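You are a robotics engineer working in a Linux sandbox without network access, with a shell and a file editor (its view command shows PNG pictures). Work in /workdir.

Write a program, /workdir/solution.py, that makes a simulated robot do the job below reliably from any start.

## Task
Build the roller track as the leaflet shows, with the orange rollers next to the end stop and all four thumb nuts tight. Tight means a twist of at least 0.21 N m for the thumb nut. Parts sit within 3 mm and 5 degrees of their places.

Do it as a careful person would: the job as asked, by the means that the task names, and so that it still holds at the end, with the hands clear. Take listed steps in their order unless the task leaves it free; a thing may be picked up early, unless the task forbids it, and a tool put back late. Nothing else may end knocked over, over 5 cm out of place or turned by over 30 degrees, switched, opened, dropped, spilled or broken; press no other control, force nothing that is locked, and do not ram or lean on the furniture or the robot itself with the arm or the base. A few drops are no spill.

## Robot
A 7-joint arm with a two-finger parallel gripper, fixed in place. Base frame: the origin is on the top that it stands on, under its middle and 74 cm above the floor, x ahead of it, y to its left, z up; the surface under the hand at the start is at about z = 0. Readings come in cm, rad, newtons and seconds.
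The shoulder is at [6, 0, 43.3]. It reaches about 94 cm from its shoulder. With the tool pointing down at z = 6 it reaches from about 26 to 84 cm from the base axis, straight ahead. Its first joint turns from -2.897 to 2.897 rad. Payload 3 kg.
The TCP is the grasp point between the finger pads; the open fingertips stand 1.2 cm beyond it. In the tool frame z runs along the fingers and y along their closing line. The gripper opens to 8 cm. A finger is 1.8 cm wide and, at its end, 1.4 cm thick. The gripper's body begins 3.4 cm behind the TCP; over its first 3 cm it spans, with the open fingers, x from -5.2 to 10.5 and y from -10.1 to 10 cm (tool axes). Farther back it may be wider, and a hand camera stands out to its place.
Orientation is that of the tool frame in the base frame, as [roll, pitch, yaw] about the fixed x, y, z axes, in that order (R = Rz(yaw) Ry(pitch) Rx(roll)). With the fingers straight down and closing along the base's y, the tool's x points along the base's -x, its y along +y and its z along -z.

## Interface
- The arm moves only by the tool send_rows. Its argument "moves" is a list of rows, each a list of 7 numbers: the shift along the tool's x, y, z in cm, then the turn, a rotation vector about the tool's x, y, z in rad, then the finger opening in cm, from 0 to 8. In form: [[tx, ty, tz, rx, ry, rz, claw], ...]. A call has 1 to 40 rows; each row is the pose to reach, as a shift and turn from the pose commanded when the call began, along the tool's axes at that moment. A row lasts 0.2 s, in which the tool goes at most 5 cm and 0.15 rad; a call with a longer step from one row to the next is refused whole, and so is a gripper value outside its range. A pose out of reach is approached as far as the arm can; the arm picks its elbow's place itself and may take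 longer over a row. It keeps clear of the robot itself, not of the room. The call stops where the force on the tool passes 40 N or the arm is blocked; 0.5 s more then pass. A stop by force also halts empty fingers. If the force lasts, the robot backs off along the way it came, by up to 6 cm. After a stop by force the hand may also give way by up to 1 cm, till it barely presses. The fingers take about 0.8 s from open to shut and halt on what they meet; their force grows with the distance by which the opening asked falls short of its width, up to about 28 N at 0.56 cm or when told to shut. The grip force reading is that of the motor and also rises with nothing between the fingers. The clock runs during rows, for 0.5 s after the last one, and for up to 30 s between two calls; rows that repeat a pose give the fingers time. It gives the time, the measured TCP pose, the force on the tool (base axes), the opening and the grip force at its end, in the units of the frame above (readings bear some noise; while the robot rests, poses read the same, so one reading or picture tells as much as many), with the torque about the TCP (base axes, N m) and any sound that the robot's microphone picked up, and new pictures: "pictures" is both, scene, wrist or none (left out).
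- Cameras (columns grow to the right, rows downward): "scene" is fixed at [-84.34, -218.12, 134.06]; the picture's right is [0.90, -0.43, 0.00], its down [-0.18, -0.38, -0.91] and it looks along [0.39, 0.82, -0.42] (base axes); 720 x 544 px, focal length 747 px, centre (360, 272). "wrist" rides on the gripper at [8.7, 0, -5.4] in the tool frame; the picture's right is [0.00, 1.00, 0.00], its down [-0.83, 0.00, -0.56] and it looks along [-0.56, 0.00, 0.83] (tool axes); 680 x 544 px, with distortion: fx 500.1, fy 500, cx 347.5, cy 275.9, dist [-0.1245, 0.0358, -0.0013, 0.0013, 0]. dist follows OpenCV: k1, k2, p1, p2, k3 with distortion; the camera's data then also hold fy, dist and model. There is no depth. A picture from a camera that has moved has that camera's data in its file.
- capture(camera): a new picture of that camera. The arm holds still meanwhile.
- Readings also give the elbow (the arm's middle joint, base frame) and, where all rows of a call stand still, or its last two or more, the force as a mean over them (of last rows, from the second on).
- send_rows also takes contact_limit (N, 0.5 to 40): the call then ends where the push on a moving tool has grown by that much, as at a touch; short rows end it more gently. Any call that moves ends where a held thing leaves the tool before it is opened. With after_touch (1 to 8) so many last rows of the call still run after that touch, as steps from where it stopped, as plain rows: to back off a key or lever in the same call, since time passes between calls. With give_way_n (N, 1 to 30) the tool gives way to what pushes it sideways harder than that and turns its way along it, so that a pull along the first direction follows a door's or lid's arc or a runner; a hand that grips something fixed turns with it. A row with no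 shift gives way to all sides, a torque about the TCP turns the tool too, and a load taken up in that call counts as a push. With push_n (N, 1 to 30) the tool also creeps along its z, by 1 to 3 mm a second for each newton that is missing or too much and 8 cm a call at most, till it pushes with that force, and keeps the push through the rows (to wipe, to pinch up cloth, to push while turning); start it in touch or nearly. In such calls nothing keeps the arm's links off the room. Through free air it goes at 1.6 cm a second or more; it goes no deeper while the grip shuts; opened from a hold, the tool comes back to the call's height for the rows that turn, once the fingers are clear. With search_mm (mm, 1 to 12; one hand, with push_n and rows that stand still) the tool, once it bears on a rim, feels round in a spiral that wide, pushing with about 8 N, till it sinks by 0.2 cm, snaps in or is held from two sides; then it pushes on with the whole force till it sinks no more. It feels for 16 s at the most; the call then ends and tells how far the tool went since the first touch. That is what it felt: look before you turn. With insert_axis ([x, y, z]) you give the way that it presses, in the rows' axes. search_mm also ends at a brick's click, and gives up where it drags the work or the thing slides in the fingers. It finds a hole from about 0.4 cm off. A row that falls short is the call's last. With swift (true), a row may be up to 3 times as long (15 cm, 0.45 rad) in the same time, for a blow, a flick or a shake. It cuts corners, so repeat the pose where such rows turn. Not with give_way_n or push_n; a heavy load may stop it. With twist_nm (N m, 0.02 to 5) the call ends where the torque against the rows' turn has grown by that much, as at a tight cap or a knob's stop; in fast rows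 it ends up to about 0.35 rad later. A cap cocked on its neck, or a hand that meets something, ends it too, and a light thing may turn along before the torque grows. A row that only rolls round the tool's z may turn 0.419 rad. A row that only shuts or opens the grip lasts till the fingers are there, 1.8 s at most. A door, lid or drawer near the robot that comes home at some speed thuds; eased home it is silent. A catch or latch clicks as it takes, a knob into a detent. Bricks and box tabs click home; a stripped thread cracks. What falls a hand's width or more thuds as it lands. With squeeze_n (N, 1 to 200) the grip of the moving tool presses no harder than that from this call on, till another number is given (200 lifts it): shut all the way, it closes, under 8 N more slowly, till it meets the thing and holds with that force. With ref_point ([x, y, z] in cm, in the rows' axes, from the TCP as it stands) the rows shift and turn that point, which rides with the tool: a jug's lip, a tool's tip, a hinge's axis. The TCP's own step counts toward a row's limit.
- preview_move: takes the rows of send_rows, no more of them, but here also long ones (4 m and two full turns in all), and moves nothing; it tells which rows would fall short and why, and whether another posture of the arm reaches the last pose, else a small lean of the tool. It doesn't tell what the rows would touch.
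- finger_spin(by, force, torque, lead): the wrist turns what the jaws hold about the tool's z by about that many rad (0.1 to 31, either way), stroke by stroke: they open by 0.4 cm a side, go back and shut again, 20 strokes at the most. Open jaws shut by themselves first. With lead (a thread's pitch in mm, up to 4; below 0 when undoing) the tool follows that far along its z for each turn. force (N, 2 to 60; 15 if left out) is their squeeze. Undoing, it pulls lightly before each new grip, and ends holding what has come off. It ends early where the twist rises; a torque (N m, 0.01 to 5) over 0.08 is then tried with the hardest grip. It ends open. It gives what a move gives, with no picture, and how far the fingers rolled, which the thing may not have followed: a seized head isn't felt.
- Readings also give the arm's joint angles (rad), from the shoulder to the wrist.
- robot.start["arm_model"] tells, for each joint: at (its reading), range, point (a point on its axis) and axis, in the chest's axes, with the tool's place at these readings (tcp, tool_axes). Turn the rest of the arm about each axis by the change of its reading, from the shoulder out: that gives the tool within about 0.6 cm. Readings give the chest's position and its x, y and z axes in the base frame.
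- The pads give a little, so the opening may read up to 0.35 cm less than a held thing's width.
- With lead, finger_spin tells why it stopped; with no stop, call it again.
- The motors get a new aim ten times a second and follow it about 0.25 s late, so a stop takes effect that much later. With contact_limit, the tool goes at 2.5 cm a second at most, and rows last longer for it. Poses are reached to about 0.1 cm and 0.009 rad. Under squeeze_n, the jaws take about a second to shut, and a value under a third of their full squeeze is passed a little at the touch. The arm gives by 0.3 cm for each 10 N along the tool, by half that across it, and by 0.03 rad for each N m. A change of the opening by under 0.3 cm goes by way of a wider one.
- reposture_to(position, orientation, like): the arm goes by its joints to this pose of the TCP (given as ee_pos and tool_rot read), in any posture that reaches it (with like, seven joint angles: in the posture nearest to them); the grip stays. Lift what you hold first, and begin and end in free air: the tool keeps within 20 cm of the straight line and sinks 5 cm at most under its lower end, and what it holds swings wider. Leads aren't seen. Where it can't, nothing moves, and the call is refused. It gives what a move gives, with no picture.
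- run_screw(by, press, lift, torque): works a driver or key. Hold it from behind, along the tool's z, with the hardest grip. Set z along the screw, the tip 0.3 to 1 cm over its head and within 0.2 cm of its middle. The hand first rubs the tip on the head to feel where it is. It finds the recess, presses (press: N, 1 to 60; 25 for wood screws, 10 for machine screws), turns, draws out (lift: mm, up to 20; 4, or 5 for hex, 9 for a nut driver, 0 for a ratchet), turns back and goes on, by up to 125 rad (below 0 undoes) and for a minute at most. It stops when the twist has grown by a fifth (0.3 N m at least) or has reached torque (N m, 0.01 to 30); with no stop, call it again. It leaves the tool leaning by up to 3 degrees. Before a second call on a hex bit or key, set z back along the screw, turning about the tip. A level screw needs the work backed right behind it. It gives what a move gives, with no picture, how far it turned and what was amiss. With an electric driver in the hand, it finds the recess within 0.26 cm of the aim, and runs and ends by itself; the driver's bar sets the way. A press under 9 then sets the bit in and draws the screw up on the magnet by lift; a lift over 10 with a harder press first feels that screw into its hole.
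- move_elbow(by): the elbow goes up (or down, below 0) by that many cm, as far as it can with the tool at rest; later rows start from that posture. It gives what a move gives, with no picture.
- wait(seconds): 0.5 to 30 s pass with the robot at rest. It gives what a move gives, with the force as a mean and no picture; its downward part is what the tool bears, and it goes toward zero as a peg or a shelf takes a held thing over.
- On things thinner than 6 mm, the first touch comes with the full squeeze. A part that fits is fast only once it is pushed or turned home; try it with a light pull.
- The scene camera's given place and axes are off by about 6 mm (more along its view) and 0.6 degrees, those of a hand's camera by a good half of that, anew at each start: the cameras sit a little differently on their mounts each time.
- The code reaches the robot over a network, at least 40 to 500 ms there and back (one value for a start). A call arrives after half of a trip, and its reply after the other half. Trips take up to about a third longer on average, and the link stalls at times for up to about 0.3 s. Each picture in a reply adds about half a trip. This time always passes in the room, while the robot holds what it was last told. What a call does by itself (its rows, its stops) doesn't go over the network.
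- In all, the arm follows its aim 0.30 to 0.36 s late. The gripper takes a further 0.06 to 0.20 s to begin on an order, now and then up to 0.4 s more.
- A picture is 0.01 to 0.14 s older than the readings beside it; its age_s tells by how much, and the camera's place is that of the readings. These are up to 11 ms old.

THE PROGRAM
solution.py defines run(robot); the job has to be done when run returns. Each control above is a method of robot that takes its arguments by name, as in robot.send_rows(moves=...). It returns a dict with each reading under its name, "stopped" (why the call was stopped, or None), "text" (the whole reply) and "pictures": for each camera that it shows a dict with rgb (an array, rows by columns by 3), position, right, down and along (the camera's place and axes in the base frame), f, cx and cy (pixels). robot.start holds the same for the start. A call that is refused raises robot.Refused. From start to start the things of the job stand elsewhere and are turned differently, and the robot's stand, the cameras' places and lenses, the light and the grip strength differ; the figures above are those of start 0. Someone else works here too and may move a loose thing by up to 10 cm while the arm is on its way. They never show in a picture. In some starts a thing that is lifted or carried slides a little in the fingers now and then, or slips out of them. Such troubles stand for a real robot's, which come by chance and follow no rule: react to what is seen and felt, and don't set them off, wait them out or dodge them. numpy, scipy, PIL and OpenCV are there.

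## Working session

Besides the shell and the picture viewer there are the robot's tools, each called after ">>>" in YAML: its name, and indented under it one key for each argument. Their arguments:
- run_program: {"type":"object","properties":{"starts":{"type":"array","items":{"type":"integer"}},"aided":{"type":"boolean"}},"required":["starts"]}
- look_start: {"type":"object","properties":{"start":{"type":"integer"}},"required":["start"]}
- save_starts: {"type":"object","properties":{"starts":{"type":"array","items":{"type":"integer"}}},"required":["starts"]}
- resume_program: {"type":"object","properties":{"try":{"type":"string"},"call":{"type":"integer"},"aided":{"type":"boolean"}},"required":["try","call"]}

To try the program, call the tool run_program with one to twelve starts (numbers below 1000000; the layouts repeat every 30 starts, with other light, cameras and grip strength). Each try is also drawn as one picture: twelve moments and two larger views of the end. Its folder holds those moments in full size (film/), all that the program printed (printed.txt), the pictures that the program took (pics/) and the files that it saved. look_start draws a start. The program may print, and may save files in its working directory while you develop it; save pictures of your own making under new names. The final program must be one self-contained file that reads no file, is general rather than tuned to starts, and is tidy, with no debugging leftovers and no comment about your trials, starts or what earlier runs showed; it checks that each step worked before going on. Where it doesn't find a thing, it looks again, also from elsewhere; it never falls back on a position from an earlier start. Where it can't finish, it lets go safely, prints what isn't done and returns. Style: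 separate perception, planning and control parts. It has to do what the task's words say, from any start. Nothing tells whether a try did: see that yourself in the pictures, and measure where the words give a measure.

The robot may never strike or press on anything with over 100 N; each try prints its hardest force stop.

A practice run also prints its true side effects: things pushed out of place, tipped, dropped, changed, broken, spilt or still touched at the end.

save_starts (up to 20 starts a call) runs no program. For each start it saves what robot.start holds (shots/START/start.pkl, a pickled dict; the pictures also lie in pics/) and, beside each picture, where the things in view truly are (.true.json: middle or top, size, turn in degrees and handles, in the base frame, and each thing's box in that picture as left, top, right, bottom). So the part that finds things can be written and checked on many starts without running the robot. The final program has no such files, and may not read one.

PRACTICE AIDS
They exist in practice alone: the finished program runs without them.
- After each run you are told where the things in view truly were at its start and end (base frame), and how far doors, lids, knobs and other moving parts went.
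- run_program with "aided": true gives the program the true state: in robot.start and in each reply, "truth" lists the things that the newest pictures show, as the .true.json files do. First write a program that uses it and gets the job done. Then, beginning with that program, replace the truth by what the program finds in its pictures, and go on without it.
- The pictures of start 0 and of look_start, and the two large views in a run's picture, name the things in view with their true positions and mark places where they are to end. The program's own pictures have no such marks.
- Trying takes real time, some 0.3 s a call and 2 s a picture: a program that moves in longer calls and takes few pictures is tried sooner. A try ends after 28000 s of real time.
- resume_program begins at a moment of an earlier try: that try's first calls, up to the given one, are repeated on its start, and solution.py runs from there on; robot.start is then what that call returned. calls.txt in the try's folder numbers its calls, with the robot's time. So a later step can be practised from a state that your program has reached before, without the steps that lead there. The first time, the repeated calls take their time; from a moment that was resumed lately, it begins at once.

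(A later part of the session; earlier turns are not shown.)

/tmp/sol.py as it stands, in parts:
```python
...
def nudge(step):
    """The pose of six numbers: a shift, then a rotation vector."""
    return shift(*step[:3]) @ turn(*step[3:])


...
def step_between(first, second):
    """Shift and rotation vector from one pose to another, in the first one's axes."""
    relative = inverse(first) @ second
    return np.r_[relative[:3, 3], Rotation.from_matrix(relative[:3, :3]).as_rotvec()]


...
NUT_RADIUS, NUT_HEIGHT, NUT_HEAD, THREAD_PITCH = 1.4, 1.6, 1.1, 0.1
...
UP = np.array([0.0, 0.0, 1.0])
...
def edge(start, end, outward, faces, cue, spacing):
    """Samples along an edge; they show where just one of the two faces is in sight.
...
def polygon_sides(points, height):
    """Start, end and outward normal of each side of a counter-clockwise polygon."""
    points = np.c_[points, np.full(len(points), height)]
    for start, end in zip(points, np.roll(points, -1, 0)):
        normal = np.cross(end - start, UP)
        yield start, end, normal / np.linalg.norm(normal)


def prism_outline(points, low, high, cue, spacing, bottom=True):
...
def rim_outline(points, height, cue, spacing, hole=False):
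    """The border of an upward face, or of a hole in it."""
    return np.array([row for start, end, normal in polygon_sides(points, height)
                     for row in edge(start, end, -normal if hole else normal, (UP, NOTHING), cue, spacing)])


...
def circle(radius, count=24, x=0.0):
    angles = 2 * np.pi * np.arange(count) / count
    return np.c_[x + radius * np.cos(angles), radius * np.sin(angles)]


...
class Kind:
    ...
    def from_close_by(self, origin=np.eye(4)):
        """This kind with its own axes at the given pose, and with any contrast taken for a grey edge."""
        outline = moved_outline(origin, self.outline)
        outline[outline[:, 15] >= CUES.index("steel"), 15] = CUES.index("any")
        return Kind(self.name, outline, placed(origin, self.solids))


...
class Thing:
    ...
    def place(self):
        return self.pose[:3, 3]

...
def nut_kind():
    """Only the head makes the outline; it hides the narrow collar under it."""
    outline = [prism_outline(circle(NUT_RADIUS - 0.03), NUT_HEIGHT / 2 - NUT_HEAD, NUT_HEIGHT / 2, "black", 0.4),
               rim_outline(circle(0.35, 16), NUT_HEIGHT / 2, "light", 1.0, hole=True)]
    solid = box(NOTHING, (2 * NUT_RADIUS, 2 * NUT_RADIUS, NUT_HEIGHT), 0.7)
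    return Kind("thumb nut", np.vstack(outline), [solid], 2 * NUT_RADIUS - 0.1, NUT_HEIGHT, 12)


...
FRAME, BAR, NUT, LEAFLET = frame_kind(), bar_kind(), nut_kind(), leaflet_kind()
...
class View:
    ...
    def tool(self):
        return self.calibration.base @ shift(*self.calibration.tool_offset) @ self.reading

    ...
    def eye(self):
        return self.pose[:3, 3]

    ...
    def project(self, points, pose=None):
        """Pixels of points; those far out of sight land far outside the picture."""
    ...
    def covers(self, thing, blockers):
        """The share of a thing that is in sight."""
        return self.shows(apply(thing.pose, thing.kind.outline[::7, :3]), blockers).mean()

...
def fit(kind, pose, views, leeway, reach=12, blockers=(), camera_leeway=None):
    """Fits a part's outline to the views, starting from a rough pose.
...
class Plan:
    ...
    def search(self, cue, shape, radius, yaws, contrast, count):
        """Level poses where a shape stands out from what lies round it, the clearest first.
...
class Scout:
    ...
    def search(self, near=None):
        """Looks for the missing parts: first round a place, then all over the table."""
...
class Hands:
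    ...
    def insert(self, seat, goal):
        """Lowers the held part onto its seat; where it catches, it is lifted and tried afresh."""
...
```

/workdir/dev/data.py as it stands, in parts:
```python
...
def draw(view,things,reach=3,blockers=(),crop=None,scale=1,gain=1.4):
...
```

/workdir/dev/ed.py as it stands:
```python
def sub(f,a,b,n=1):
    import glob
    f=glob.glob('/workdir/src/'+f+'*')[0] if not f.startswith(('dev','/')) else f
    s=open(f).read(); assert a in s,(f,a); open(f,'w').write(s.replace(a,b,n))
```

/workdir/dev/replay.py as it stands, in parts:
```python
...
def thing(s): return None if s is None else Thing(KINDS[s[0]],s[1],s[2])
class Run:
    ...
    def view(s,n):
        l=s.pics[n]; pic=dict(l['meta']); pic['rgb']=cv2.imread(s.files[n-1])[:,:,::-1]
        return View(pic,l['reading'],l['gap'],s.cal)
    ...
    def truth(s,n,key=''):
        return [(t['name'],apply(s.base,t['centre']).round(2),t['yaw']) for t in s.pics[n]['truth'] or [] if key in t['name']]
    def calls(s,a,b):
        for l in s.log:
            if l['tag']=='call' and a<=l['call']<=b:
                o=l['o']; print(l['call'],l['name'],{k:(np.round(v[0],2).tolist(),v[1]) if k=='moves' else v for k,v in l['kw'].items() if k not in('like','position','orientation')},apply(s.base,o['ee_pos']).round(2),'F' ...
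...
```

```bash
cd /workdir && cat dev/wrap.py dev/mk.sh dev/ed.py dev/tr.sh dev/replay.py && ls dev && ls runs 2>/dev/null | tail -20; ls
```

```text
# ---- development wrapper (not part of the final program) ----
import pickle, traceback, time as _time
_LOG = []; _run = run; _OUT = open('trace.txt', 'w'); _J = {}
def _say(*a):
    arm = _J['job'].arm
    _OUT.write('[%4.0f c%d] ' % (arm.state['t'], _J['calls']) + ' '.join(str(x) for x in a) + '\n'); _OUT.flush()
def _r(v, n=2): return np.round(np.asarray(v, float), n).tolist()
def _ser(t): return None if t is None else (t.kind.name, t.pose.copy(), t.support)
def _snap(tag, **kw):
    j = _J['job']; b = j.bench; c = b.calibration
    _LOG.append(dict(tag=tag, t=j.arm.state['t'], call=_J['calls'], pics=_J['pics'], cal=(c.base.copy(), c.camera.copy(), c.tool_offset.copy(), c.cast.copy()),
                     loose=[_ser(t) for t in b.loose], built={s.name: _ser(t) for s, t in b.built.items()}, leaflet=_ser(b.leaflet), fixtures=list(b.fixtures), ends=b.ends,
                     joints=j.arm.joints, aim=j.arm.aim, pose=j.arm.pose, held=j.hands.held, **kw))
class _Spy:
    def __init__(s, robot): s._r = robot; s.start = robot.start; s.Refused = robot.Refused
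    def __getattr__(s, name):
        f = getattr(s._r, name)
        def g(**kw):
            _J['calls'] += 1
            try: o = f(**kw)
            except s.Refused as e:
                _say('  REFUSED', name, str(e)[:300], _r(_J['job'].arm.joints), _r(kw.get('like', 0))); _snap('refused', kw=kw); raise
            if name == 'capture':
                _J['pics'] += 1; _J['truth'] = o.get('truth')
                arm = _J['job'].arm
                _LOG.append(dict(tag='pic', n=_J['pics'], call=_J['calls'], reading=pose_of(arm.state), gap=arm.gap, truth=o.get('truth'), meta={k: v for k, v in o['pictures'][kw['camera']].items() if k != 'rgb'}))
            else:
                _LOG.append(dict(tag='call', name=name, call=_J['calls'], kw={k: (v[-1:] + [len(v)] if k == 'moves' else v) for k, v in kw.items()}, o={k: v for k, v in o.items() if k not in ('pictures', 'truth')}))
                if o['stopped'] and not any(k in kw for k in ('contact_limit', 'twist_nm', 'push_n')): _say('  STOP', name, o['stopped'])
                if 'thud' in o['text'] or 'crack' in o['text']: _say('  SOUND', o['text'][-200:])
            return o
        return g
def _true(kind, place):
    T = _J.get('truth')
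    if not T: return ''
    key = {'steel roller': 'steel', 'orange roller': 'brake', 'end stop': 'stop', 'guide bar': 'bar', 'thumb nut': 'nut', 'leaflet': 'leaflet'}[kind.name]
    c = [apply(_J['job'].arm.base, t['centre']) for t in T if key in t['name']]
    if not c: return ' (no truth)'
    return ' err %s' % _r(place - min(c, key=lambda p: np.linalg.norm(p - place)))
def _wrap(cls, name, before=None, after=None):
    f = getattr(cls, name)
    def g(self, *a, **k):
        if before: before(self, *a, **k)
        try: r = f(self, *a, **k)
        except Trouble as e:
            if not getattr(e, 'said', 0): e.said = 1; _say('  !!', name, type(e).__name__, e); _snap('trouble', what=str(e))
            raise
        if after: after(self, r, *a, **k)
        return r
    setattr(cls, name, g)
_D = lambda t: '%s %s y%.2f s%.2f' % (t.kind.name[:7], _r(t.place), heading(t.pose), t.support)
_wrap(Scout, 'survey', after=lambda s, r: (_snap('survey'), _say('survey', [_D(t) for t in s.bench.loose], 'ends', _r(s.bench.ends), 'cam', _r(step_between(np.eye(4), s.bench.calibration.camera), 3))))
_wrap(Scout, 'find_leaflet', after=lambda s, r: _say('leaflet', _D(s.bench.leaflet)))
_wrap(Scout, 'search', before=lambda s, *a: any(map(s.bench.missing, LOOKS)) and (_snap('search'), _say('search', [k.name for k in LOOKS if s.bench.missing(k)], a and _r(a[0]))))
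_wrap(Bench, 'add', after=lambda s, r, t: _say('  add', _D(t)))
_wrap(Job, '_advance', before=lambda s, seat: (_snap('advance', seat=seat.name), _say('ADVANCE', seat.name)))
_wrap(Hands, 'take', before=lambda s, t: _say(' take', _D(t.thing), 'grip', _r(step_between(t.thing.pose @ turn(x=np.pi), t.grip.pose)), t.grip.opening, '->', t.seat.name))
_wrap(Hands, 'drag', before=lambda s, d: _say(' drag', _D(d.thing), _r(d.touch[:3, 3]), _r(d.end[:3, 3] - d.touch[:3, 3])))
_wrap(Arm, 'grip', after=lambda s, r, k, *a: (k is not NUT or s.pose[2, 3] < 7 or not r) and _say('  grip', r, s.gap, s.state['finger_force'], _r(s.pose[:3, 3])))
_wrap(Arm, 'creep', after=lambda s, r, g, *a: _say('  creep', r, 'left', _r(g[-1][:3, 3] - s.pose[:3, 3]), 'F', s.state['force'], 'T', s.state['torque']))
_wrap(Arm, 'press', after=lambda s, r, *a: _say('  press', r, s.state['force']))
_wrap(Arm, 'rub', after=lambda s, r, *a: _say('  rub', r, _r(s.pose[:3, 3]), 'F', s.state['force']))
_wrap(Arm, 'feel_for_hole', after=lambda s, r: _say('  hole', r, _r((s.pose @ _J['job'].hands.held)[:3, 3]), 'F', s.state['force'], s.state['stopped']))
_wrap(Arm, 'roll', after=lambda s, r, a, *b, **k: a > 0 and _say('  roll %.2f' % a, r, 'z %.2f' % s.pose[2, 3], 'tw %.2f' % s.twist, 'F', s.state['force'], 'q7 %.2f' % s.joints[6]))
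_wrap(Arm, 'swing', after=lambda s, r, g, q, *a: np.abs(q - s.joints).max() > .2 and _say('  swing off by', _r(q - s.joints)))
_wrap(Arm, 'move', after=lambda s, r, g: distance(s.pose, g) > .4 and _say('  move off by', _r(step_between(g, s.pose))))
for _n in ('insert', 'carry', 'start_nut', 'tighten_nut', 'push_leaflet', 'bring'): _wrap(Hands, _n)
_wrap(Arm, 'settle', after=lambda s, r, g: distance(s.pose, g) > .12 and _say('  settle off by', _r(step_between(g, s.pose), 3)))
_wrap(Hands, 'carry', after=lambda s, r, seat: r is None and (_snap('trouble', what='no clear way'), _say('  !! no clear way')))
_wrap(Arm, 'travel', before=lambda s, r, *a: any(l.posture is not None for l in r.legs) and _say('  steer', ''.join('-' if l.posture is None else 's' for l in r.legs), _r(s.joints, 1), _r(r.joints, 1)))
_wrap(Hands, '_put_back', before=lambda s: _say(' PUT BACK'))
_wrap(Scout, 'inspect', after=lambda s, r: _say('INSPECT', [x.name for x in r]))
_wrap(Hands, 'let_go', before=lambda s: _say('  let go at', _r(s.part[:3, 3])))
def _confirms(self, seat, views, _f=Scout.confirms):
    _J['fits'] = []; _snap('confirm', seat=seat.name); r = _f(self, seat, views); fits = _J['fits']
    if len(views) == 1 or len(fits) > 1 or not r:
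        _say('  confirm', seat.name, r, 'p%d' % _J['pics'], [(_r(step_between(self.bench.built[seat].pose, f.pose)), round(f.support, 2)) for f in fits], _true(seat.kind, seat.pose[:3, 3]))
    return r
Scout.confirms = _confirms
_refit, _find_held = refit, find_held
def _look_again(self, thing, *a, _f=Scout.look_again):
    before = thing.pose; _snap('again', thing=_ser(thing)); r = _f(self, thing, *a)
    _say('  again', r, 'p%d' % _J['pics'], 'd', _r(step_between(before, thing.pose)[[0, 1, 2, 4, 5]], 2), 's%.2f' % _J.get('sup', 0), _true(thing.kind, thing.place)); return r
Scout.look_again = _look_again
def _best_fit(*a, _f=best_fit, **k):
    r = _f(*a, **k); _J['sup'] = r.support; _J.setdefault('fits', []).append(r); return r
best_fit = _best_fit
def _held(self, kind, held, _f=Scout.look_at_held):
    _snap('held', kind=kind.name, before=held); r = _f(self, kind, held)
    _say('  held', 'p%d' % _J['pics'], 'd', _r(step_between(held, r)[[0, 1, 2, 4]], 3), _true(kind, (self.arm.pose @ r)[:3, 3])); return r
Scout.look_at_held = _held
_init = Job.__init__
def _job_init(self, robot): _J['job'] = self; _init(self, robot)
Job.__init__ = _job_init
def run(robot):
    _J.update(calls=0, pics=0); t0 = _time.time()
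    try: _run(_Spy(robot))
    except BaseException: _OUT.write(traceback.format_exc()); print(traceback.format_exc()[-400:])
    finally:
        j = _J['job']; _snap('end'); _OUT.flush()
        print('built %d, t %.0f, real %.0f, cpu %.0f' % (len(j.bench.built), j.arm.state['t'], _time.time() - t0, _time.process_time()))
        pickle.dump(dict(log=_LOG, start={k: v for k, v in robot.start.items() if k not in ('pictures',)}), open('log.pkl', 'wb'))
#!/bin/sh
cd /workdir
cat src/*.py > solution.py
[ "$1" = final ] || cat dev/wrap.py $1 >> solution.py
python -c "import ast;ast.parse(open('solution.py').read())" && python -m pyflakes solution.py 2>/dev/null | head
def sub(f,a,b,n=1):
    import glob
    f=glob.glob('/workdir/src/'+f+'*')[0] if not f.startswith(('dev','/')) else f
    s=open(f).read(); assert a in s,(f,a); open(f,'w').write(s.replace(a,b,n))
#!/bin/sh
# tr.sh RUN FROM_PATTERN [N]
f=$(ls -d /workdir/runs/*$1 | tail -1)/trace.txt
sed -n "/$2/,\$p" $f | sed 's/-0\.0\b/0/g; s/\b0\.0\b/0/g; s/, /,/g; s/  */ /g' | cut -c1-${4:-170} | head -${3:-60}
import sys; sys.path.insert(0,'/workdir/dev')
from data import *
KINDS={k.name:k for k in (STEEL_ROLLER,ORANGE_ROLLER,STOP,BAR,NUT,LEAFLET)}
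def thing(s): return None if s is None else Thing(KINDS[s[0]],s[1],s[2])
class Run:
    def __init__(s,name):
        s.dir=glob.glob('/workdir/runs/*'+name)[-1] if not name.startswith('/') else name
        s.dir=sorted(glob.glob('/workdir/runs/*'+name))[-1] if not name.startswith('/') else name
        D=pickle.load(open(s.dir+'/log.pkl','rb')); s.log=D['log']; s.start=D['start']
        s.pics={l['n']:l for l in s.log if l['tag']=='pic'}; s.snaps=[l for l in s.log if 'cal' in l]
        s.files=sorted(f for f in glob.glob(s.dir+'/pics/*wrist.png') if not os.path.basename(f).startswith('000')); s.files.sort(key=lambda f:int(os.path.basename(f).split('_')[0]))
        s.cal=Calibration(*s.snaps[-1]['cal']); s.base=s.cal.base@shift(*s.cal.tool_offset)
    def view(s,n):
        l=s.pics[n]; pic=dict(l['meta']); pic['rgb']=cv2.imread(s.files[n-1])[:,:,::-1]
        return View(pic,l['reading'],l['gap'],s.cal)
    def snap(s,n): return [x for x in s.snaps if x['pics']<n][-1]
    def bench(s,sn):
        b=Bench(s.cal,True,sn['ends'],thing(sn['leaflet']),fixtures=list(sn['fixtures']),loose=[thing(t) for t in sn['loose']]); b.seats=seats_in_order(-1)
        b.built={x:thing(sn['built'][x.name]) for x in b.seats if x.name in sn['built']}; return b
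    def planner(s,sn):
        K=Kinematics(s.start); K.base=s.base; return Planner(K,s.bench(sn),sn['joints'],sn['aim'])
    def truth(s,n,key=''):
        return [(t['name'],apply(s.base,t['centre']).round(2),t['yaw']) for t in s.pics[n]['truth'] or [] if key in t['name']]
    def calls(s,a,b):
        for l in s.log:
            if l['tag']=='call' and a<=l['call']<=b:
                o=l['o']; print(l['call'],l['name'],{k:(np.round(v[0],2).tolist(),v[1]) if k=='moves' else v for k,v in l['kw'].items() if k not in('like','position','orientation')},apply(s.base,o['ee_pos']).round(2),'F',o['force'],'T',o['torque'],'gap',o['finger_gap'],o['stopped'])
    def show(s,n,things=None,**k):
        v=s.view(n); sn=s.snap(n)
        if things is None:
            things=[thing(sn['thing'])] if sn['tag']=='again' and sn['pics']==n-1 else [Thing(KINDS[sn['kind']],v.tool@sn['before'])] if sn['tag']=='held' and sn['pics']==n-1 else []
        return draw(v,things,**k)
cam.py
data.py
ed.py
exp_kin.py
f1.py
heldset.py
kin.py
layouts.pkl
layouts.py
lib0.py
lib1.py
lib2.py
meas.py
mk.sh
mont.py
plantest.py
replay.py
slips.py
survey_run.py
tr.sh
wrap.py
022_start12
022_start13
022_start2
022_start20
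022_start28
022_start6
022_start9
023_start2
024_start0
024_start10
024_start11
024_start14
024_start15
024_start17
024_start2
024_start21
024_start24
024_start5
024_start7
024_start8
dev
pics
runs
shots
solution.py
src
start0
trace.txt
```

```bash
cd /workdir && cat dev/slips.py | head -40; ls runs | wc -l; python dev/slips.py '02*' 2>&1 | cut -c1-220 | tail -50; du -sh runs; df -h . | tail -1
```

```text
import sys; sys.path.insert(0,'/workdir/dev')
from replay import *
KEY={'steel':'steel','orange':'brake','end':'stop','guide':'bar','thumb':'nut'}
for d in sorted(sum([glob.glob('/workdir/runs/'+p) for p in sys.argv[1:]],[])):
    try: r=Run(d)
    except Exception: continue
    for sn in r.snaps:
        if sn['tag']=='trouble' and 'slipped' in sn['what']:
            key=KEY[sn['what'].split()[1]]; part=(sn['pose']@sn['held'])[:3,3]
            known=[t[1][:3,3] for t in sn['loose']+list(sn['built'].values())]
            got=None
            for n in range(sn['pics']+1,sn['pics']+25):
                if n in r.pics and r.pics[n]['truth']:
                    c=[t for t in r.pics[n]['truth'] if key in t['name'] and all(np.linalg.norm(apply(r.base,t['centre'])-k)>.8 for k in known)]
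                    if c: got=c[0]; break
            last=[l for l in r.log if l['tag']=='call' and l['call']<=sn['call']][-1]
            print(d[-11:],key,'c%d'%sn['call'],last['name'][:6],'at',part.round(1),'->',got and (apply(r.base,got['centre']).round(1),got['yaw'],'tilt',got['tilt']),'thud' in last['o']['text'])
68
021_start20 bar c508 send_r at [-19.9  -4.9  16.4] -> (array([-20. ,  -5.3,   0.7]), -88.0, 'tilt', 0) False
/021_start4 brake c249 send_r at [ 0.6 40.7  9.6] -> (array([ 0.4, 43.7,  2.2]), 91.0, 'tilt', 139) False
/021_start4 bar c350 send_r at [-20.2 -12.7   4. ] -> (array([-20.3, -12.8,   0.7]), -95.0, 'tilt', 0) False
/021_start9 nut c49 send_r at [-12.   29.7   8. ] -> (array([-5.2, 22.3,  0.7]), -66.0, 'tilt', 0) False
022_start13 steel c140 send_r at [  0.6 -37.6   7.5] -> (array([  0.6, -37.6,   2.2]), -90.0, 'tilt', 9) False
022_start13 steel c169 send_r at [  0.5 -23.1   9.5] -> (array([  0.6, -28.8,   2.2]), 90.0, 'tilt', 135) False
022_start13 steel c194 send_r at [  0.6 -28.7   7.5] -> (array([  0.7, -28.8,   2.2]), 90.0, 'tilt', 99) False
/022_start2 brake c204 send_r at [ 0.5 40.9  7.6] -> (array([ 0.4, 40.9,  2.1]), -90.0, 'tilt', 21) False
022_start20 steel c209 send_r at [  0.7 -37.8   4.4] -> (array([  0.5, -37.6,   2.2]), -90.0, 'tilt', 9) False
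022_start28 brake c246 send_r at [ 0.6 40.9  7.4] -> (array([ 0.5, 40.8,  2.3]), -90.0, 'tilt', 27) False
/022_start9 brake c237 send_r at [ 0.4 40.7  7.6] -> (array([ 0.3, 40.8,  2.3]), -90.0, 'tilt', 27) False
024_start10 nut c470 send_r at [-9.4 27.3  9.6] -> (array([-13.1,  36.7,   0.6]), 173.0, 'tilt', 0) False
024_start10 nut c920 send_r at [-14.   41.    3.8] -> (array([-14. ,  41. ,   0.6]), 68.0, 'tilt', 0) False
/024_start2 steel c152 send_r at [-0.1 -1.2  9.4] -> (array([  0. , -10.1,   5.2]), -89.0, 'tilt', 81) False
/024_start2 nut c401 send_r at [-24.1  31.5   9.4] -> (array([-24.2,  31.5,   0.6]), 98.0, 'tilt', 0) False
2.1G	runs
/dev/vda        252G  3.6G   78G   5% /
```

```bash
cd /workdir && cp -r src /tmp/src_024 && cat > /tmp/e1.py <<'EOF'
import sys; sys.path.insert(0,'/workdir/dev')
from ed import sub
# a. memory
sub('20','''        if key not in self._cues:
            rg, gb''','''        if key not in self._cues:
            self._cues = dict(list(self._cues.items())[-3:])
            rg, gb''')
# b. bar grips, support weights
sub('40','for offset in (9, 11, 13)','for offset in (10, 11.5, 13)')
sub('20','''    return Thing(kind, pose @ nudge(values[:6]), float(np.mean([hits[cues == cue].mean() for cue in np.unique(cues)])))''',
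'''    groups = [hits[cues == cue] for cue in np.unique(cues)]
    support = np.average([group.mean() for group in groups], weights=[min(len(group), 15) for group in groups])
    return Thing(kind, pose @ nudge(values[:6]), float(support))''')
sub('20','''The result's support is the share of the outline that lies on an edge; holes count half.''',
'''The result's support is the share of the outline that lies on an edge; each of its colours counts alike.''')
sub('20','''    best = Thing(kind, pose, 0.0)
    views = [view for view in views if view.covers(best, blockers) > 0.08]
    for step in [np.zeros(6), *steps] if views else []:
        best = max(best, fit(kind, pose @ nudge(step), views, leeway, reach, blockers), key=lambda thing: thing.support)
        if best.support > 0.83:
            break
    return best
''','''    rough = Thing(kind, pose, 0.0)
    views = [view for view in views if view.covers(rough, blockers) > 0.08]
    best = fit(kind, pose, views, leeway, reach, blockers) if views else rough
    for step in steps:
        if views and best.support < 0.83:
            other = fit(kind, pose @ nudge(step), views, leeway, reach, blockers)
            best = other if other.support > best.support + 0.04 else best
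    return best
''')
# c. nut outline
sub('10','''def nut_kind():
    """Only the head makes the outline; it hides the narrow collar under it."""
    outline = [prism_outline(circle(NUT_RADIUS - 0.03), NUT_HEIGHT / 2 - NUT_HEAD, NUT_HEIGHT / 2, "black", 0.4),
               rim_outline(circle(0.35, 16), NUT_HEIGHT / 2, "light", 1.0, hole=True)]
''','''def nut_kind():
    """The outline is that of a skin drawn over the head and the narrow collar under it."""
    top, neck = NUT_HEIGHT / 2, NUT_HEIGHT / 2 - NUT_HEAD
    head = circle(NUT_RADIUS - 0.03)
    outline = [prism_outline(head, neck, top, "black", 0.4, bottom=False),
               rim_outline(circle(0.35, 16), top, "light", 1.0, hole=True)]
    for (start, end, normal), collar in zip(polygon_sides(head, neck), polygon_sides(circle(NUT_COLLAR), -top)):
        slope = (normal * (neck + top) - UP * (NUT_RADIUS - NUT_COLLAR)) / np.hypot(neck + top, NUT_RADIUS - NUT_COLLAR)
        outline += [edge(start, end, normal + slope, (normal, slope), "black", 0.4),
                    edge(*collar[:2], slope - UP, (slope, -UP), "black", 0.4)]
''')
sub('10','NUT_RADIUS, NUT_HEIGHT, NUT_HEAD, THREAD_PITCH = 1.4, 1.6, 1.1, 0.1','NUT_RADIUS, NUT_COLLAR, NUT_HEIGHT, NUT_HEAD, THREAD_PITCH = 1.4, 0.8, 1.6, 1.1, 0.1')
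EOF
python /tmp/e1.py && sh dev/mk.sh && cat dev/data.py | head -60; cat /tmp/t9.py
```

```text
import sys,pickle,glob,os,time
import numpy as np
np.set_printoptions(precision=2,suppress=True,linewidth=170)
src=''.join(open(f).read() for f in sorted(glob.glob('/workdir/src/*.py')))
open('/tmp/sol.py','w').write(src); sys.path.insert(0,'/tmp'); sys.path.insert(0,'/workdir/dev')
from sol import *
from mont import mont
RUNS=sorted(glob.glob('/workdir/runs/01[45]_start*'),key=lambda r:int(r.split('start')[1]))
def pose_of(o):
    P=shift(*o['ee_pos']); P[:3,:3]=Rotation.from_euler('xyz',o['tool_rot']).as_matrix(); return P
def load(run):
    D=pickle.load(open(run+'/log.pkl','rb')); cal=Calibration()
    V={l['name']:View(l['pic'],pose_of(l['o']),8.0,cal) for l in D['log']}
    T={}
    for l in D['log']:
        for t in l['truth']: T[(t['name'],tuple(np.round(np.array(t['centre'])/2)))]=t
    U=[]
    for t in T.values():
        if not any(u['name']==t['name'] and np.linalg.norm(np.array(u['centre'])-t['centre'])<0.5 for u in U): U.append(t)
    return V,cal,D['F'],U,D['start']
def draw(view,things,reach=3,blockers=(),crop=None,scale=1,gain=1.4):
    im=np.clip(view.rgb[:,:,::-1]*gain,0,255).astype(np.uint8); im=cv2.resize(im,None,fx=scale,fy=scale,interpolation=cv2.INTER_CUBIC)
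    for t in things:
        P,n,px,f=view.edges(t.kind.outline,t.pose,reach,blockers)
        if not len(P): continue
        P=P[:,:3]
        uv=view.project(apply(t.pose,P)); e=np.abs(((px-uv)*n).sum(1))
        for u,ok,ee in zip(uv,f,e): cv2.circle(im,tuple(np.round((u+.5)*scale-.5).astype(int)),1,(0,255,0) if ok and ee<1.8 else (0,0,255),-1)
    if crop: x,y,w,h=[int(c*scale) for c in crop]; im=im[y:y+h,x:x+w]
    return im
def setup(run):
    V,cal,F,U,st=load(run)
    cal.base=inverse(spot_frame([V['first']]))
    hi=[V[k] for k in('mid','right','left','leaf')]
    cal.base=inverse(fit(FRAME,np.eye(4),hi,(1,1,0,0,0,.03),14).pose)@cal.base
    allv=hi+[v for k,v in V.items() if k.startswith('cal')]
    sup=calibrate(allv)
    B=cal.base@shift(*cal.tool_offset)
    for t in U: t['p']=apply(B,t['centre']); t['a']=np.radians(t['yaw'])+heading(B)
    return V,cal,U,st,allv
def compare(things,U,name):
    out=[]
    for t in things:
        c=[u for u in U if name in u['name']]; u=min(c,key=lambda u:np.linalg.norm(u['p']-t.place)); d=t.place-u['p']
        out.append('%.2f:'%t.support+('(%.2f %.2f %.2f)'%tuple(d) if np.linalg.norm(d)<1.2 else 'X(%.0f %.0f %.0f)'%tuple(t.place)))
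    return '%s[%d] '%(name,len([u for u in U if name in u['name']]))+' '.join(out)

def wire(view,im,solids,col=(255,0,255)):
    for sd in solids:
        c=corners(sd)
        for i in range(8):
            for k in (1,2,4):
                if not i&k:
                    p=view.project(np.linspace(c[i],c[i|k],20)); p=p[(np.abs(p)<1500).all(1)]
                    if len(p)>1: cv2.polylines(im,[np.round(p).astype(np.int32)],False,col,1)
    return im
import sys; sys.path.insert(0,'/workdir/dev')
from replay import *
KEY={'steel roller':'steel','orange roller':'brake','end stop':'stop','guide bar':'bar','thumb nut':'nut'}
out={}
for name in sys.argv[1:]:
    R=Run(name)
    for sn in R.snaps:
        if sn['tag']!='held': continue
        n=sn['pics']+1
        if n not in R.pics: continue
        v=R.view(n); k=KINDS[sn['kind']]; t0=time.time()
        r=find_held(k,sn['before'],v,R.bench(sn).blockers())
        T=[t[1] for t in R.truth(n,KEY[k.name])]
        if r is None: print(name,n,k.name,'NONE'); continue
        if not T: continue
        p=(v.tool@r)[:3,3]; e=p-min(T,key=lambda t:np.linalg.norm(t-p))-[0,0,.12]
        out.setdefault(k.name,[]).append(e)
        if np.abs(e).max()>.22: print(name,n,k.name,'err',e.round(2),'d',step_between(sn['before'],r).round(2))
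for k,e in out.items(): print(k,len(e),np.median(e,0),np.median(np.abs(e),0),np.percentile(np.abs(e),90,axis=0))
```

```bash
cd /workdir && OMP_NUM_THREADS=1 python /tmp/t9.py 024_start10 024_start0 024_start21 2>&1 | cut -c1-160 | tail -30
```

```text
024_start10 116 thumb nut NONE
024_start10 121 thumb nut NONE
024_start10 126 thumb nut NONE
024_start10 141 thumb nut NONE
024_start10 151 thumb nut NONE
024_start10 156 thumb nut NONE
024_start10 161 thumb nut NONE
024_start21 73 end stop err [ 0.03 -0.03  0.24] d [-0.07 -0.03  0.2   0.   -0.03  0.  ]
thumb nut 48 [-0.   -0.01  0.02] [0.03 0.02 0.03] [0.06 0.05 0.07]
steel roller 63 [0.01 0.   0.01] [0.03 0.02 0.03] [0.06 0.06 0.06]
orange roller 18 [-0.   -0.    0.03] [0.02 0.03 0.03] [0.05 0.05 0.07]
end stop 9 [-0.01 -0.02  0.04] [0.02 0.03 0.05] [0.04 0.04 0.12]
guide bar 13 [-0.01  0.01  0.03] [0.02 0.02 0.03] [0.07 0.05 0.09]
```

```bash
cd /workdir && cat > /tmp/a1.py <<'EOF'
import sys; sys.path.insert(0,'/workdir/dev')
from replay import *
R=Run('024_start10')
ims=[]
for n in (116,121,126,141):
    sn=[s for s in R.snaps if s['tag']=='held' and s['pics']==n-1][0]
    v=R.view(n); t=Thing(NUT.from_close_by(),v.tool@sn['before'])
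    print(n,step_between(np.eye(4),sn['before']).round(2),R.truth(n,'nut')[:4],t.place)
    uv=v.project(t.place[None])[0]
    ims.append(draw(v,[t],crop=(uv[0]-90,uv[1]-90,180,180),scale=2,gain=2.5))
cv2.imwrite('/tmp/o.png',np.hstack(ims))
EOF
python /tmp/a1.py | cut -c1-250
```

```text
116 [ 0.22 -0.    1.07  3.05 -0.   -0.77] [('thumb nut', array([  8.68, -16.11,   7.45]), 145.0), ('thumb nut', array([-8.7 , 16.09,  7.45]), 85.0), ('thumb nut', array([-13.89,  41.  ,   1.85]), 60.0), ('thumb nut', array([ 8.7 , 16.09,  7.45]), -14
121 [ 0.21  0.    1.12 -3.05 -0.    0.77] [('thumb nut', array([  8.68, -16.11,   7.45]), 145.0), ('thumb nut', array([-8.7 , 16.09,  7.45]), 85.0), ('thumb nut', array([-13.89,  41.1 ,   1.85]), 61.0), ('thumb nut', array([ 8.7 , 16.09,  7.45]), -14
126 [ 0.24  0.    0.82 -3.04  0.    0.78] [('thumb nut', array([  8.68, -16.11,   7.45]), 145.0), ('thumb nut', array([-8.7 , 16.09,  7.45]), 85.0), ('thumb nut', array([-13.99,  41.  ,   1.85]), 61.0), ('thumb nut', array([ 8.7 , 16.09,  7.45]), -14
141 [ 0.18 -0.02  0.99  3.04 -0.   -0.78] [('thumb nut', array([  8.68, -16.11,   7.45]), 145.0), ('thumb nut', array([-8.7 , 16.09,  7.45]), 85.0), ('thumb nut', array([-13.99,  41.  ,   1.85]), 67.0), ('thumb nut', array([ 8.7 , 16.09,  7.45]), -14
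```

View /tmp/o.png

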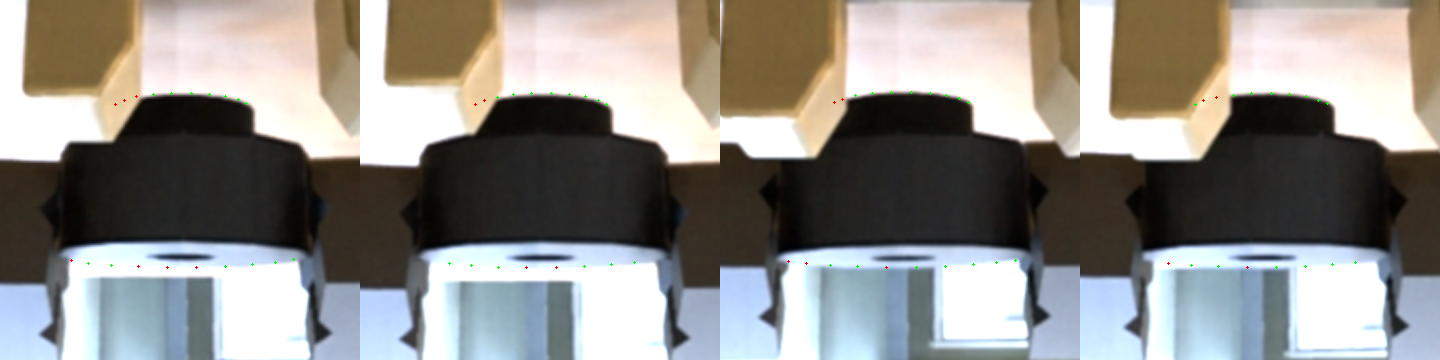

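```bash
cd /workdir && grep -h -A1 '  hole' runs/024_*/trace.txt | grep -v '^--' | cut -c1-150 | head -24; grep -h '  hole' runs/024_*/trace.txt | awk '{print $8}' | sort | uniq -c | tr '\n' ' '; python - <<'EOF'
import sys; sys.path.insert(0,'/workdir/dev')
from replay import *
R=Run('024_start5')
c=[l for l in R.log if l['tag']=='call' and 'search_mm' in l['kw']]
for l in c[:2]: print(l['call'],l['o']['text'][:700]); print()
EOF
```

```text
[ 634 c374]   hole True [8.68, 16.13, 8.21] F [1.1, 0.2, 1.5] stopped in row 5: it sank and bears again, or is held from two sides; the commanded pose
[ 641 c376]   creep True left [0.01, -0.0, 0.6] F [1.0, 0.0, 0.6] T [-0.01, 0.04, 0.01]
[ 873 c501]   hole True [8.4, -16.09, 8.2] F [-0.3, -0.8, 1.0] stopped in row 5: it sank and bears again, or is held from two sides; the commanded pos
[ 880 c503]   creep True left [0.0, 0.0, 0.6] F [-1.2, 1.4, 0.2] T [-0.01, 0.02, 0.0]
[1041 c583]   hole True [-8.73, 16.1, 8.28] F [-0.9, 0.1, 1.1] stopped in row 5: it sank and bears again, or is held from two sides; the commanded pos
[1047 c585]   creep True left [0.0, 0.0, 0.6] F [0.4, -0.8, 0.5] T [0.02, 0.0, -0.01]
[1592 c948]   hole True [-8.71, -16.09, 8.23] F [-0.4, -0.2, -0.1] stopped in row 5: it sank and bears again, or is held from two sides; the commanded
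[1598 c950]   creep True left [0.0, -0.0, 0.59] F [0.0, 1.9, 1.2] T [0.02, -0.01, -0.03]
[ 734 c375]   hole True [8.68, 16.4, 8.18] F [0.9, -1.0, 1.1] stopped in row 5: it sank and bears again, or is held from two sides; the commanded pose
[ 740 c377]   creep True left [0.01, -0.0, 0.6] F [0.7, 0.1, -0.6] T [0.0, 0.04, 0.0]
[ 950 c472]   hole False [8.73, -16.09, 8.17] F [4.8, 7.3, 6.2] None
[ 957 c474]   creep True left [0.0, 0.0, 0.6] F [0.3, 0.9, 0.3] T [-0.01, 0.0, 0.05]
[1127 c554]   hole True [-8.64, 16.17, 8.18] F [0.5, -1.4, 1.2] stopped in row 5: it sank and bears again, or is held from two sides; the commanded po
[1134 c556]   creep True left [0.0, 0.0, 0.6] F [-0.3, -4.1, 0.6] T [0.01, -0.02, -0.05]
[1306 c635]   hole True [-8.65, -16.08, 8.23] F [1.2, 1.7, 0.6] stopped in row 5: it sank and bears again, or is held from two sides; the commanded po
[1313 c637]   creep True left [0.0, 0.0, 0.6] F [-0.8, 0.6, 0.2] T [0.01, 0.03, 0.0]
[ 681 c379]   hole False [8.71, 16.1, 8.19] F [-2.4, 1.6, 5.8] None
[ 688 c381]   creep True left [0.01, -0.01, 0.6] F [1.4, 2.7, -0.1] T [-0.01, 0.0, -0.01]
[ 846 c458]   hole True [8.67, -16.16, 8.24] F [0.2, 1.0, 0.6] stopped in row 5: it sank and bears again, or is held from two sides; the commanded pos
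[ 852 c460]   creep True left [-0.0, 0.01, 0.6] F [1.4, -0.1, -0.4] T [0.01, -0.14, -0.06]
[1028 c553]   hole True [-8.77, 16.12, 8.16] F [-0.8, 1.2, 1.3] stopped in row 5: it sank and bears again, or is held from two sides; the commanded po
[1035 c555]   creep True left [-0.0, -0.0, 0.6] F [1.5, -2.2, -0.1] T [0.01, 0.01, 0.02]
[1214 c650]   hole True [-8.72, -16.11, 8.14] F [0.4, 2.6, 2.6] stopped in row 5: it sank and bears again, or is held from two sides; the commanded po
[1220 c652]   creep True left [-0.0, -0.0, 0.6] F [-0.7, 0.1, 0.9] T [-0.03, 0.01, 0.03]
      2 8.16]       1 8.17]       3 8.18]       3 8.19]       1 8.21]       1 8.23]       2 8.24]       2 8.2]      25 F 360 t: 727.2
ee_pos: [48.72, 30.69, 9.03]
tool_rot: [-3.138, 0.002, 1.51]
force: [-7.8, -7.5, 17.3]
mean force: [0.6, -0.17, 7.38]
torque: [0.03, -0.11, -0.02]
finger_gap: 2.53
finger_force: 38.2
joint angles: [0.023, 0.73, 0.506, 2.173, -0.843, 0.449, -3.444]
elbow: [32.43, 4.57, 62.16]
joints allow a turn about the tool's z of: [6.283, -0.349]
the tool went since the first touch: [0.01, 0.06, 0.02]
chest position: [0.0, -0.01, 43.29]
chest axes: [[1.0, 0.0, 0.0003], [0.0, 1.0, 0.0002], [-0.0003, -0.0002, 1.0]]

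439 t: 923.1
ee_pos: [48.68, -1.67, 8.92]
tool_rot: [-3.14, -0.007, 0.991]
force: [5.4, 0.6, 9.3]
mean force: [-0.21, -0.61, 7.33]
torque: [0.0, -0.04, 0.01]
finger_gap: 2.54
finger_force: 37.5
joint angles: [-0.628, 0.576, 0.4, 2.47, -1.007, 0.246, -3.426]
elbow: [27.15, -11.34, 65.7]
joints allow a turn about the tool's z of: [6.283, -0.349]
the tool went since the first touch: [-0.04, -0.01, -0.02]
chest position: [0.0, -0.0, 43.29]
chest axes: [[1.0, 0.0, 0.0001], [0.0, 1.0, 0.0], [-0.0001, 0.0, 1.0]]
```

```bash
cd /workdir && grep -h -A8 ' drag ' runs/024_*/trace.txt | grep -v '^--' | grep -E 'drag|creep|press|STOP' | cut -c1-190 | head -40
```

```text
[ 466 c268]  drag guide b [-12.67, -0.49, 0.86] y-1.49 s0.99 [-12.67, -0.49, 2.96] [-1.0, 3.0, 0.0]
[ 482 c275]   creep True left [0.05, 0.02, -0.47] F [-0.4, -0.4, -0.2] T [0.04, 0.03, 0.02]
[ 485 c278]   press True [1.0, -0.8, 9.3]
[ 528 c301]  drag guide b [-13.77, 4.85, 0.96] y-1.49 s0.98 [-13.77, 4.85, 3.06] [0.0, -3.0, 0.0]
[ 542 c308]   creep True left [-0.05, -0.03, -0.36] F [0.2, 0.6, 1.4] T [0.03, 0.0, 0.01]
[ 545 c311]   press True [-2.1, -0.1, 9.5]
[ 603 c347]  drag guide b [-13.97, 4.31, 1.0] y-1.49 s1.00 [-13.97, 4.31, 3.1] [0.0, -3.0, 0.0]
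[ 617 c354]   creep True left [-0.05, -0.01, -0.33] F [-0.3, 0.0, 1.2] T [-0.01, -0.02, 0.0]
[ 620 c357]   press True [-1.4, -0.8, 10.8]
[ 539 c279]  drag guide b [-20.25, 5.27, 0.85] y-1.51 s0.96 [-21.31, 23.24, 2.95] [0.0, 6.0, 0.0]
[ 572 c287]   creep True left [0.05, 0.04, -0.48] F [-0.3, -0.1, 0.4] T [0.02, 0.0, 0.04]
[ 576 c290]   press True [0.2, -0.6, 8.8]
[ 546 c311]  drag guide b [-13.88, -4.83, 0.89] y1.48 s0.97 [-13.88, -4.83, 2.99] [-2.0, 0.0, 0.0]
[ 552 c314]   !! drag Trouble the guide bar has moved
[ 556 c316]  drag guide b [-13.8, -3.81, 0.95] y1.48 s0.97 [-13.8, -3.81, 3.05] [-2.0, 0.0, 0.0]
[ 572 c324]   creep True left [-0.05, 0.02, -0.41] F [0.3, -0.3, 0.2] T [-0.02, 0.04, 0.0]
[ 575 c327]   press True [-0.9, -0.6, 8.8]
[ 541 c282]  drag guide b [-24.02, 7.02, 0.88] y-1.50 s0.97 [-25.22, 24.84, 3.28] [0.0, 9.0, 0.0]
[ 560 c287]   creep True left [0.04, -0.16, -0.33] F [-0.9, -0.4, 1.2] T [-0.02, 0.0, -0.02]
[ 563 c289]   press True [-0.2, -1.2, 8.7]
[ 642 c321]  drag guide b [-15.85, 0.12, 0.88] y-1.48 s0.95 [-14.81, -10.84, 2.98] [-4.5, -3.0, 0.0]
[ 657 c328]   creep True left [0.01, -0.04, -0.38] F [0.0, -0.4, 0.1] T [-0.02, -0.01, 0.02]
[ 660 c330]   press True [0.2, 0.6, 7.2]
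[ 683 c343]  drag guide b [-19.84, -2.81, 0.86] y-1.50 s1.00 [-18.58, -20.76, 2.96] [-1.0, 0.0, 0.0]
[ 708 c351]   creep True left [0.05, -0.01, -0.45] F [0.4, -0.3, 0.3] T [0.03, -0.02, -0.01]
[ 711 c354]   press True [-0.5, 2.1, 9.9]
[ 498 c286]  drag guide b [-24.24, -3.88, 0.77] y-1.59 s0.96 [-24.58, -21.88, 2.87] [0.0, -3.0, 0.0]
[ 517 c295]   creep True left [-0.11, 0.02, -0.54] F [0.7, -0.3, 0.1] T [0.0, -0.03, -0.01]
[ 520 c298]   press True [-0.6, 0.0, 9.5]
[ 594 c339]  drag guide b [-18.3, -2.73, 0.8] y1.52 s0.95 [-18.87, -13.72, 2.9] [0.0, -3.0, 0.0]
[ 607 c346]   creep True left [-0.04, -0.0, -0.54] F [1.6, -0.3, 0.1] T [-0.01, 0.0, 0.0]
[ 610 c349]   press True [-0.6, 0.2, 10.4]
[ 830 c345]  drag guide b [-12.34, -2.55, 0.91] y1.53 s0.98 [-12.34, -2.55, 3.01] [-3.0, 0.0, 0.0]
[ 856 c354]   creep True left [-0.08, 0.06, -0.39] F [-0.5, 1.1, 0.9] T [-0.02, -0.01, 0.03]
[ 862 c358]   press True [-1.5, -2.7, 12.5]
[ 705 c348]  drag guide b [-21.54, 10.53, 0.85] y-1.54 s0.98 [-22.09, 28.52, 2.95] [0.0, 3.0, 0.0]
[ 723 c355]   creep True left [-0.09, 0.03, -0.45] F [-1.1, -0.5, 0.4] T [0.0, 0.0, -0.02]
[ 728 c359]   press True [1.8, -3.0, 9.0]
[ 728 c360]   STOP send_rows stopped in row 2: the force on the tool passed its limit at 40 N (the readings are from after the stop); the commanded pose is now the measured one
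[ 744 c368]  drag guide b [-21.58, 10.43, 0.85] y-1.54 s1.00 [-22.18, 28.42, 2.95] [0.0, 3.0, 0.0]
```

```bash
cd /workdir && python - <<'EOF' | cut -c1-260
import sys; sys.path.insert(0,'/workdir/dev')
from replay import *
R=Run('024_start21')
R.calls(353,361); R.calls(372,380)
for l in R.log:
    if l['tag']=='call' and l['call'] in (359,360): print(l['o']['joint angles'], l['o']['elbow'])
EOF
grep -A14 'c368\]  drag' runs/024_start21/trace.txt | cut -c1-200
```

```text
353 send_rows {'moves': ([0.03, -0.0, 7.29, 0.0, -0.0, 0.0, 0.0], 4)} [-22.17  28.59   3.7 ] F [-0.2, 0.5, -0.5] T [0.01, -0.01, 0.0] gap 0.04 None
354 send_rows {'moves': ([0.05, -0.05, 0.02, 0.0, -0.0, 0.0, 0.0], 1)} [-22.06  28.49   3.62] F [1.4, 1.6, 0.8] T [-0.02, 0.0, -0.03] gap 0.04 None
355 send_rows {'moves': ([-0.0, -0.0, 1.28, 0.0, 0.0, 0.0, 0.0], 11), 'contact_limit': 5.0} [-21.97  28.47   2.82] F [-1.1, -0.5, 0.4] T [0.0, 0.0, -0.02] gap 0.04 stopped in row 10: the force on the tool changed by as much as was asked; the commanded pose now
356 send_rows {'moves': ([0.0, -0.0, 0.1, 0.0, 0.0, 0.0, 0.0], 1)} [-22.02  28.42   2.83] F [-0.2, -0.4, 1.2] T [0.01, 0.01, -0.06] gap 0.04 None
357 send_rows {'moves': ([0.0, -0.0, 0.1, 0.0, 0.0, 0.0, 0.0], 1)} [-22.02  28.54   2.81] F [0.3, -1.0, 3.1] T [-0.02, 0.02, 0.0] gap 0.04 None
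358 send_rows {'moves': ([0.0, -0.0, 0.1, 0.0, 0.0, 0.0, 0.0], 1)} [-22.02  28.54   2.81] F [-0.2, -1.7, 6.9] T [-0.03, 0.01, 0.04] gap 0.04 None
359 send_rows {'moves': ([0.0, 0.0, 0.1, 0.0, 0.0, 0.0, 0.0], 1)} [-22.03  28.56   2.81] F [1.8, -3.0, 9.0] T [-0.03, 0.0, 0.01] gap 0.04 None
360 send_rows {'moves': ([-3.0, -0.08, 0.0, 0.0, 0.0, 0.0, 0.0], 6)} [-22.06  28.78   2.89] F [-1.1, -0.1, 1.7] T [0.04, -0.02, 0.01] gap 0.6 stopped in row 2: the force on the tool passed its limit at 40 N (the readings are from after the stop); the commanded
361 send_rows {'moves': ([0.0, -0.0, -4.0, 0.0, 0.0, 0.0, 0.0], 4)} [-22.11  28.69   6.82] F [0.1, -0.2, 0.3] T [0.01, -0.01, 0.01] gap 0.0 None
372 send_rows {'moves': ([-0.09, -0.05, 7.27, -0.0, -0.0, -0.0, 0.0], 4)} [-22.2   28.36   3.55] F [-0.1, 0.4, 0.3] T [0.02, 0.01, 0.03] gap 0.0 None
373 send_rows {'moves': ([-0.03, 0.0, -0.06, 0.0, 0.0, 0.0, 0.0], 1)} [-22.14  28.38   3.64] F [-0.6, 0.2, -0.4] T [-0.01, -0.04, -0.04] gap 0.0 None
374 send_rows {'moves': ([-0.03, 0.04, 1.28, -0.0, 0.0, 0.0, 0.0], 11), 'contact_limit': 5.0} [-22.19  28.5    2.81] F [-0.1, 0.2, -0.4] T [0.01, 0.02, 0.0] gap 0.0 stopped in row 9: the force on the tool changed by as much as was asked; the commanded pose now
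375 send_rows {'moves': ([0.0, 0.0, 0.1, 0.0, 0.0, 0.0, 0.0], 1)} [-22.21  28.48   2.81] F [0.8, 0.9, 3.0] T [0.01, 0.02, 0.02] gap 0.0 None
376 send_rows {'moves': ([0.0, 0.0, 0.1, 0.0, 0.0, 0.0, 0.0], 1)} [-22.18  28.45   2.8 ] F [-0.1, 0.2, 6.8] T [0.02, 0.04, -0.01] gap 0.0 None
377 send_rows {'moves': ([0.0, 0.0, 0.1, 0.0, 0.0, 0.0, 0.0], 1)} [-22.15  28.46   2.8 ] F [-3.3, -0.9, 9.3] T [-0.01, 0.09, -0.03] gap 0.0 None
378 send_rows {'moves': ([-3.0, -0.1, 0.0, 0.0, 0.0, 0.0, 0.0], 6)} [-22.19  29.13   2.81] F [-0.1, 0.1, -0.7] T [-0.02, 0.03, 0.0] gap 0.0 stopped in row 4: the force on the tool passed its limit at 40 N (the readings are from after the stop); the commanded p
379 send_rows {'moves': ([0.0, 0.0, -4.0, 0.0, 0.0, 0.0, 0.0], 4)} [-22.16  29.26   6.76] F [-0.4, 0.8, 0.9] T [-0.03, 0.01, -0.03] gap 0.0 None
380 send_rows {'moves': ([15.93, -4.3, -21.94, -0.48, 0.46, 1.55, 0.0], 14)} [-17.44  13.24  28.81] F [-0.5, -0.4, -0.1] T [-0.01, 0.0, 0.02] gap 0.0 None
[1.192, 0.679, -0.038, 2.793, -0.073, -0.332, -0.365] [16.09, 24.39, 62.71]
[1.194, 0.675, -0.037, 2.789, -0.073, -0.323, -0.365] [15.88, 24.23, 62.83]
[ 744 c368]  drag guide b [-21.58, 10.43, 0.85] y-1.54 s1.00 [-22.18, 28.42, 2.95] [0.0, 3.0, 0.0]
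[ 753 c371]   again True p88 d [-0.01, -0.01, 0.02, 0.0, 0.0] s1.00  err [-0.03, 0.04, 0.18]
[ 760 c374]   creep True left [-0.02, -0.07, -0.44] F [-0.1, 0.2, -0.4] T [0.01, 0.02, 0.0]
[ 764 c377]   press True [-3.3, -0.9, 9.3]
[ 764 c378]   STOP send_rows stopped in row 4: the force on the tool passed its limit at 40 N (the readings are from after the stop); the commanded pose is now the measured one
[ 768 c379] search ['guide bar'] [-21.59, 13.44, 0.87]
[ 777 c383]   move off by [-0.39, 0.16, -0.05, -0.0, -0.0, 0.0]
[ 780 c386]   add guide b [-21.56, 11.03, 0.81] y-1.54 s1.00
[ 780 c386] ADVANCE guide bar on the far rail
[ 780 c386]  drag guide b [-21.56, 11.03, 0.81] y-1.54 s1.00 [-22.15, 29.02, 2.91] [0.0, 3.0, 0.0]
[ 780 c386]   steer -ss- [-0.0, -0.4, 0.8, 2.8, 0.6, 1.3, 0.2] [1.0, 0.5, 0.3, 2.5, 2.5, -0.3, -2.8]
[ 795 c391]   again True p92 d [-0.03, -0.02, 0.03, 0.0, 0.0] s1.00  err [-0.02, 0.06, 0.15]
[ 803 c395]   creep True left [-0.09, -0.03, -0.48] F [0.5, -0.4, 0.0] T [-0.03, 0.0, -0.04]
[ 808 c399]   press True [-0.4, -0.2, 9.2]
[ 812 c401] search ['guide bar'] [-21.58, 14.06, 0.84]
```

```bash
cd /workdir && python - <<'EOF'
import glob,re,collections,numpy as np
takes=collections.Counter(); slides=collections.defaultdict(list); per=collections.defaultdict(lambda:[0,0])
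for f in sorted(glob.glob('runs/02[1-4]_start*/trace.txt')):
    kind=None
    for l in open(f):
        m=re.search(r' take (\w+)',l)
        if m: kind=m.group(1); takes[kind]+=1
        m=re.search(r'held p\d+ d \[(.*?)\]',l)
        if m:
            d=np.array(eval(m.group(1)))
            if abs(d[2])>0.3 or abs(d[3])>.1: slides[kind].append((round(d[2],1),round(d[3],2))); per[f[5:-10]][0]+=1
        if 'Slipped' in l: per[f[5:-10]][1]+=1
print(takes)
for k,v in slides.items(): print(k,len(v),[(float(a),float(b)) for a,b in v])
print(dict(per))
EOF
```

```text
Counter({'steel': 173, 'thumb': 104, 'guide': 71, 'orange': 52, 'end': 26, 'Trouble': 21, 'Lost': 8})
end 7 [(-0.1, 0.24), (0.6, 0.11), (-0.4, -0.1), (1.0, 0.14), (-3.6, 0.2), (0.4, -0.18), (-1.8, -0.0)]
guide 23 [(-0.5, 0.04), (-0.3, 0.03), (-0.5, 0.04), (-0.5, 0.04), (-0.5, 0.04), (-0.6, 0.05), (-0.7, 0.06), (-0.6, 0.05), (-0.3, 0.03), (-0.7, 0.06), (-0.7, 0.05), (-0.7, -0.06), (-3.1, 0.22), (-0.5, -0.05), (-0.4, 0.04), (-1.2, 0.1), (-0.3, 0.02), (0.6, -0.05), (-0.5, 0.04), (-0.6, 0.05), (-0.8, 0.06), (-1.3, 0.1), (0.4, 0.04)]
steel 6 [(0.4, -0.08), (-0.3, 0.08), (0.5, -0.13), (-0.3, 0.13), (0.2, -0.14), (-0.1, 0.14)]
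thumb 1 [(-0.6, -0.0)]
orange 1 [(-0.4, -0.0)]
{'021_start12': [14, 0], '021_start13': [4, 0], '021_start20': [3, 1], '021_start4': [3, 2], '021_start9': [0, 1], '022_start11': [1, 0], '022_start13': [0, 3], '022_start2': [0, 1], '022_start20': [1, 1], '022_start28': [2, 1], '022_start6': [2, 0], '022_start9': [2, 1], '024_start10': [1, 2], '024_start11': [1, 0], '024_start14': [1, 0], '024_start2': [0, 2], '024_start21': [2, 0], '024_start7': [1, 0]}
```

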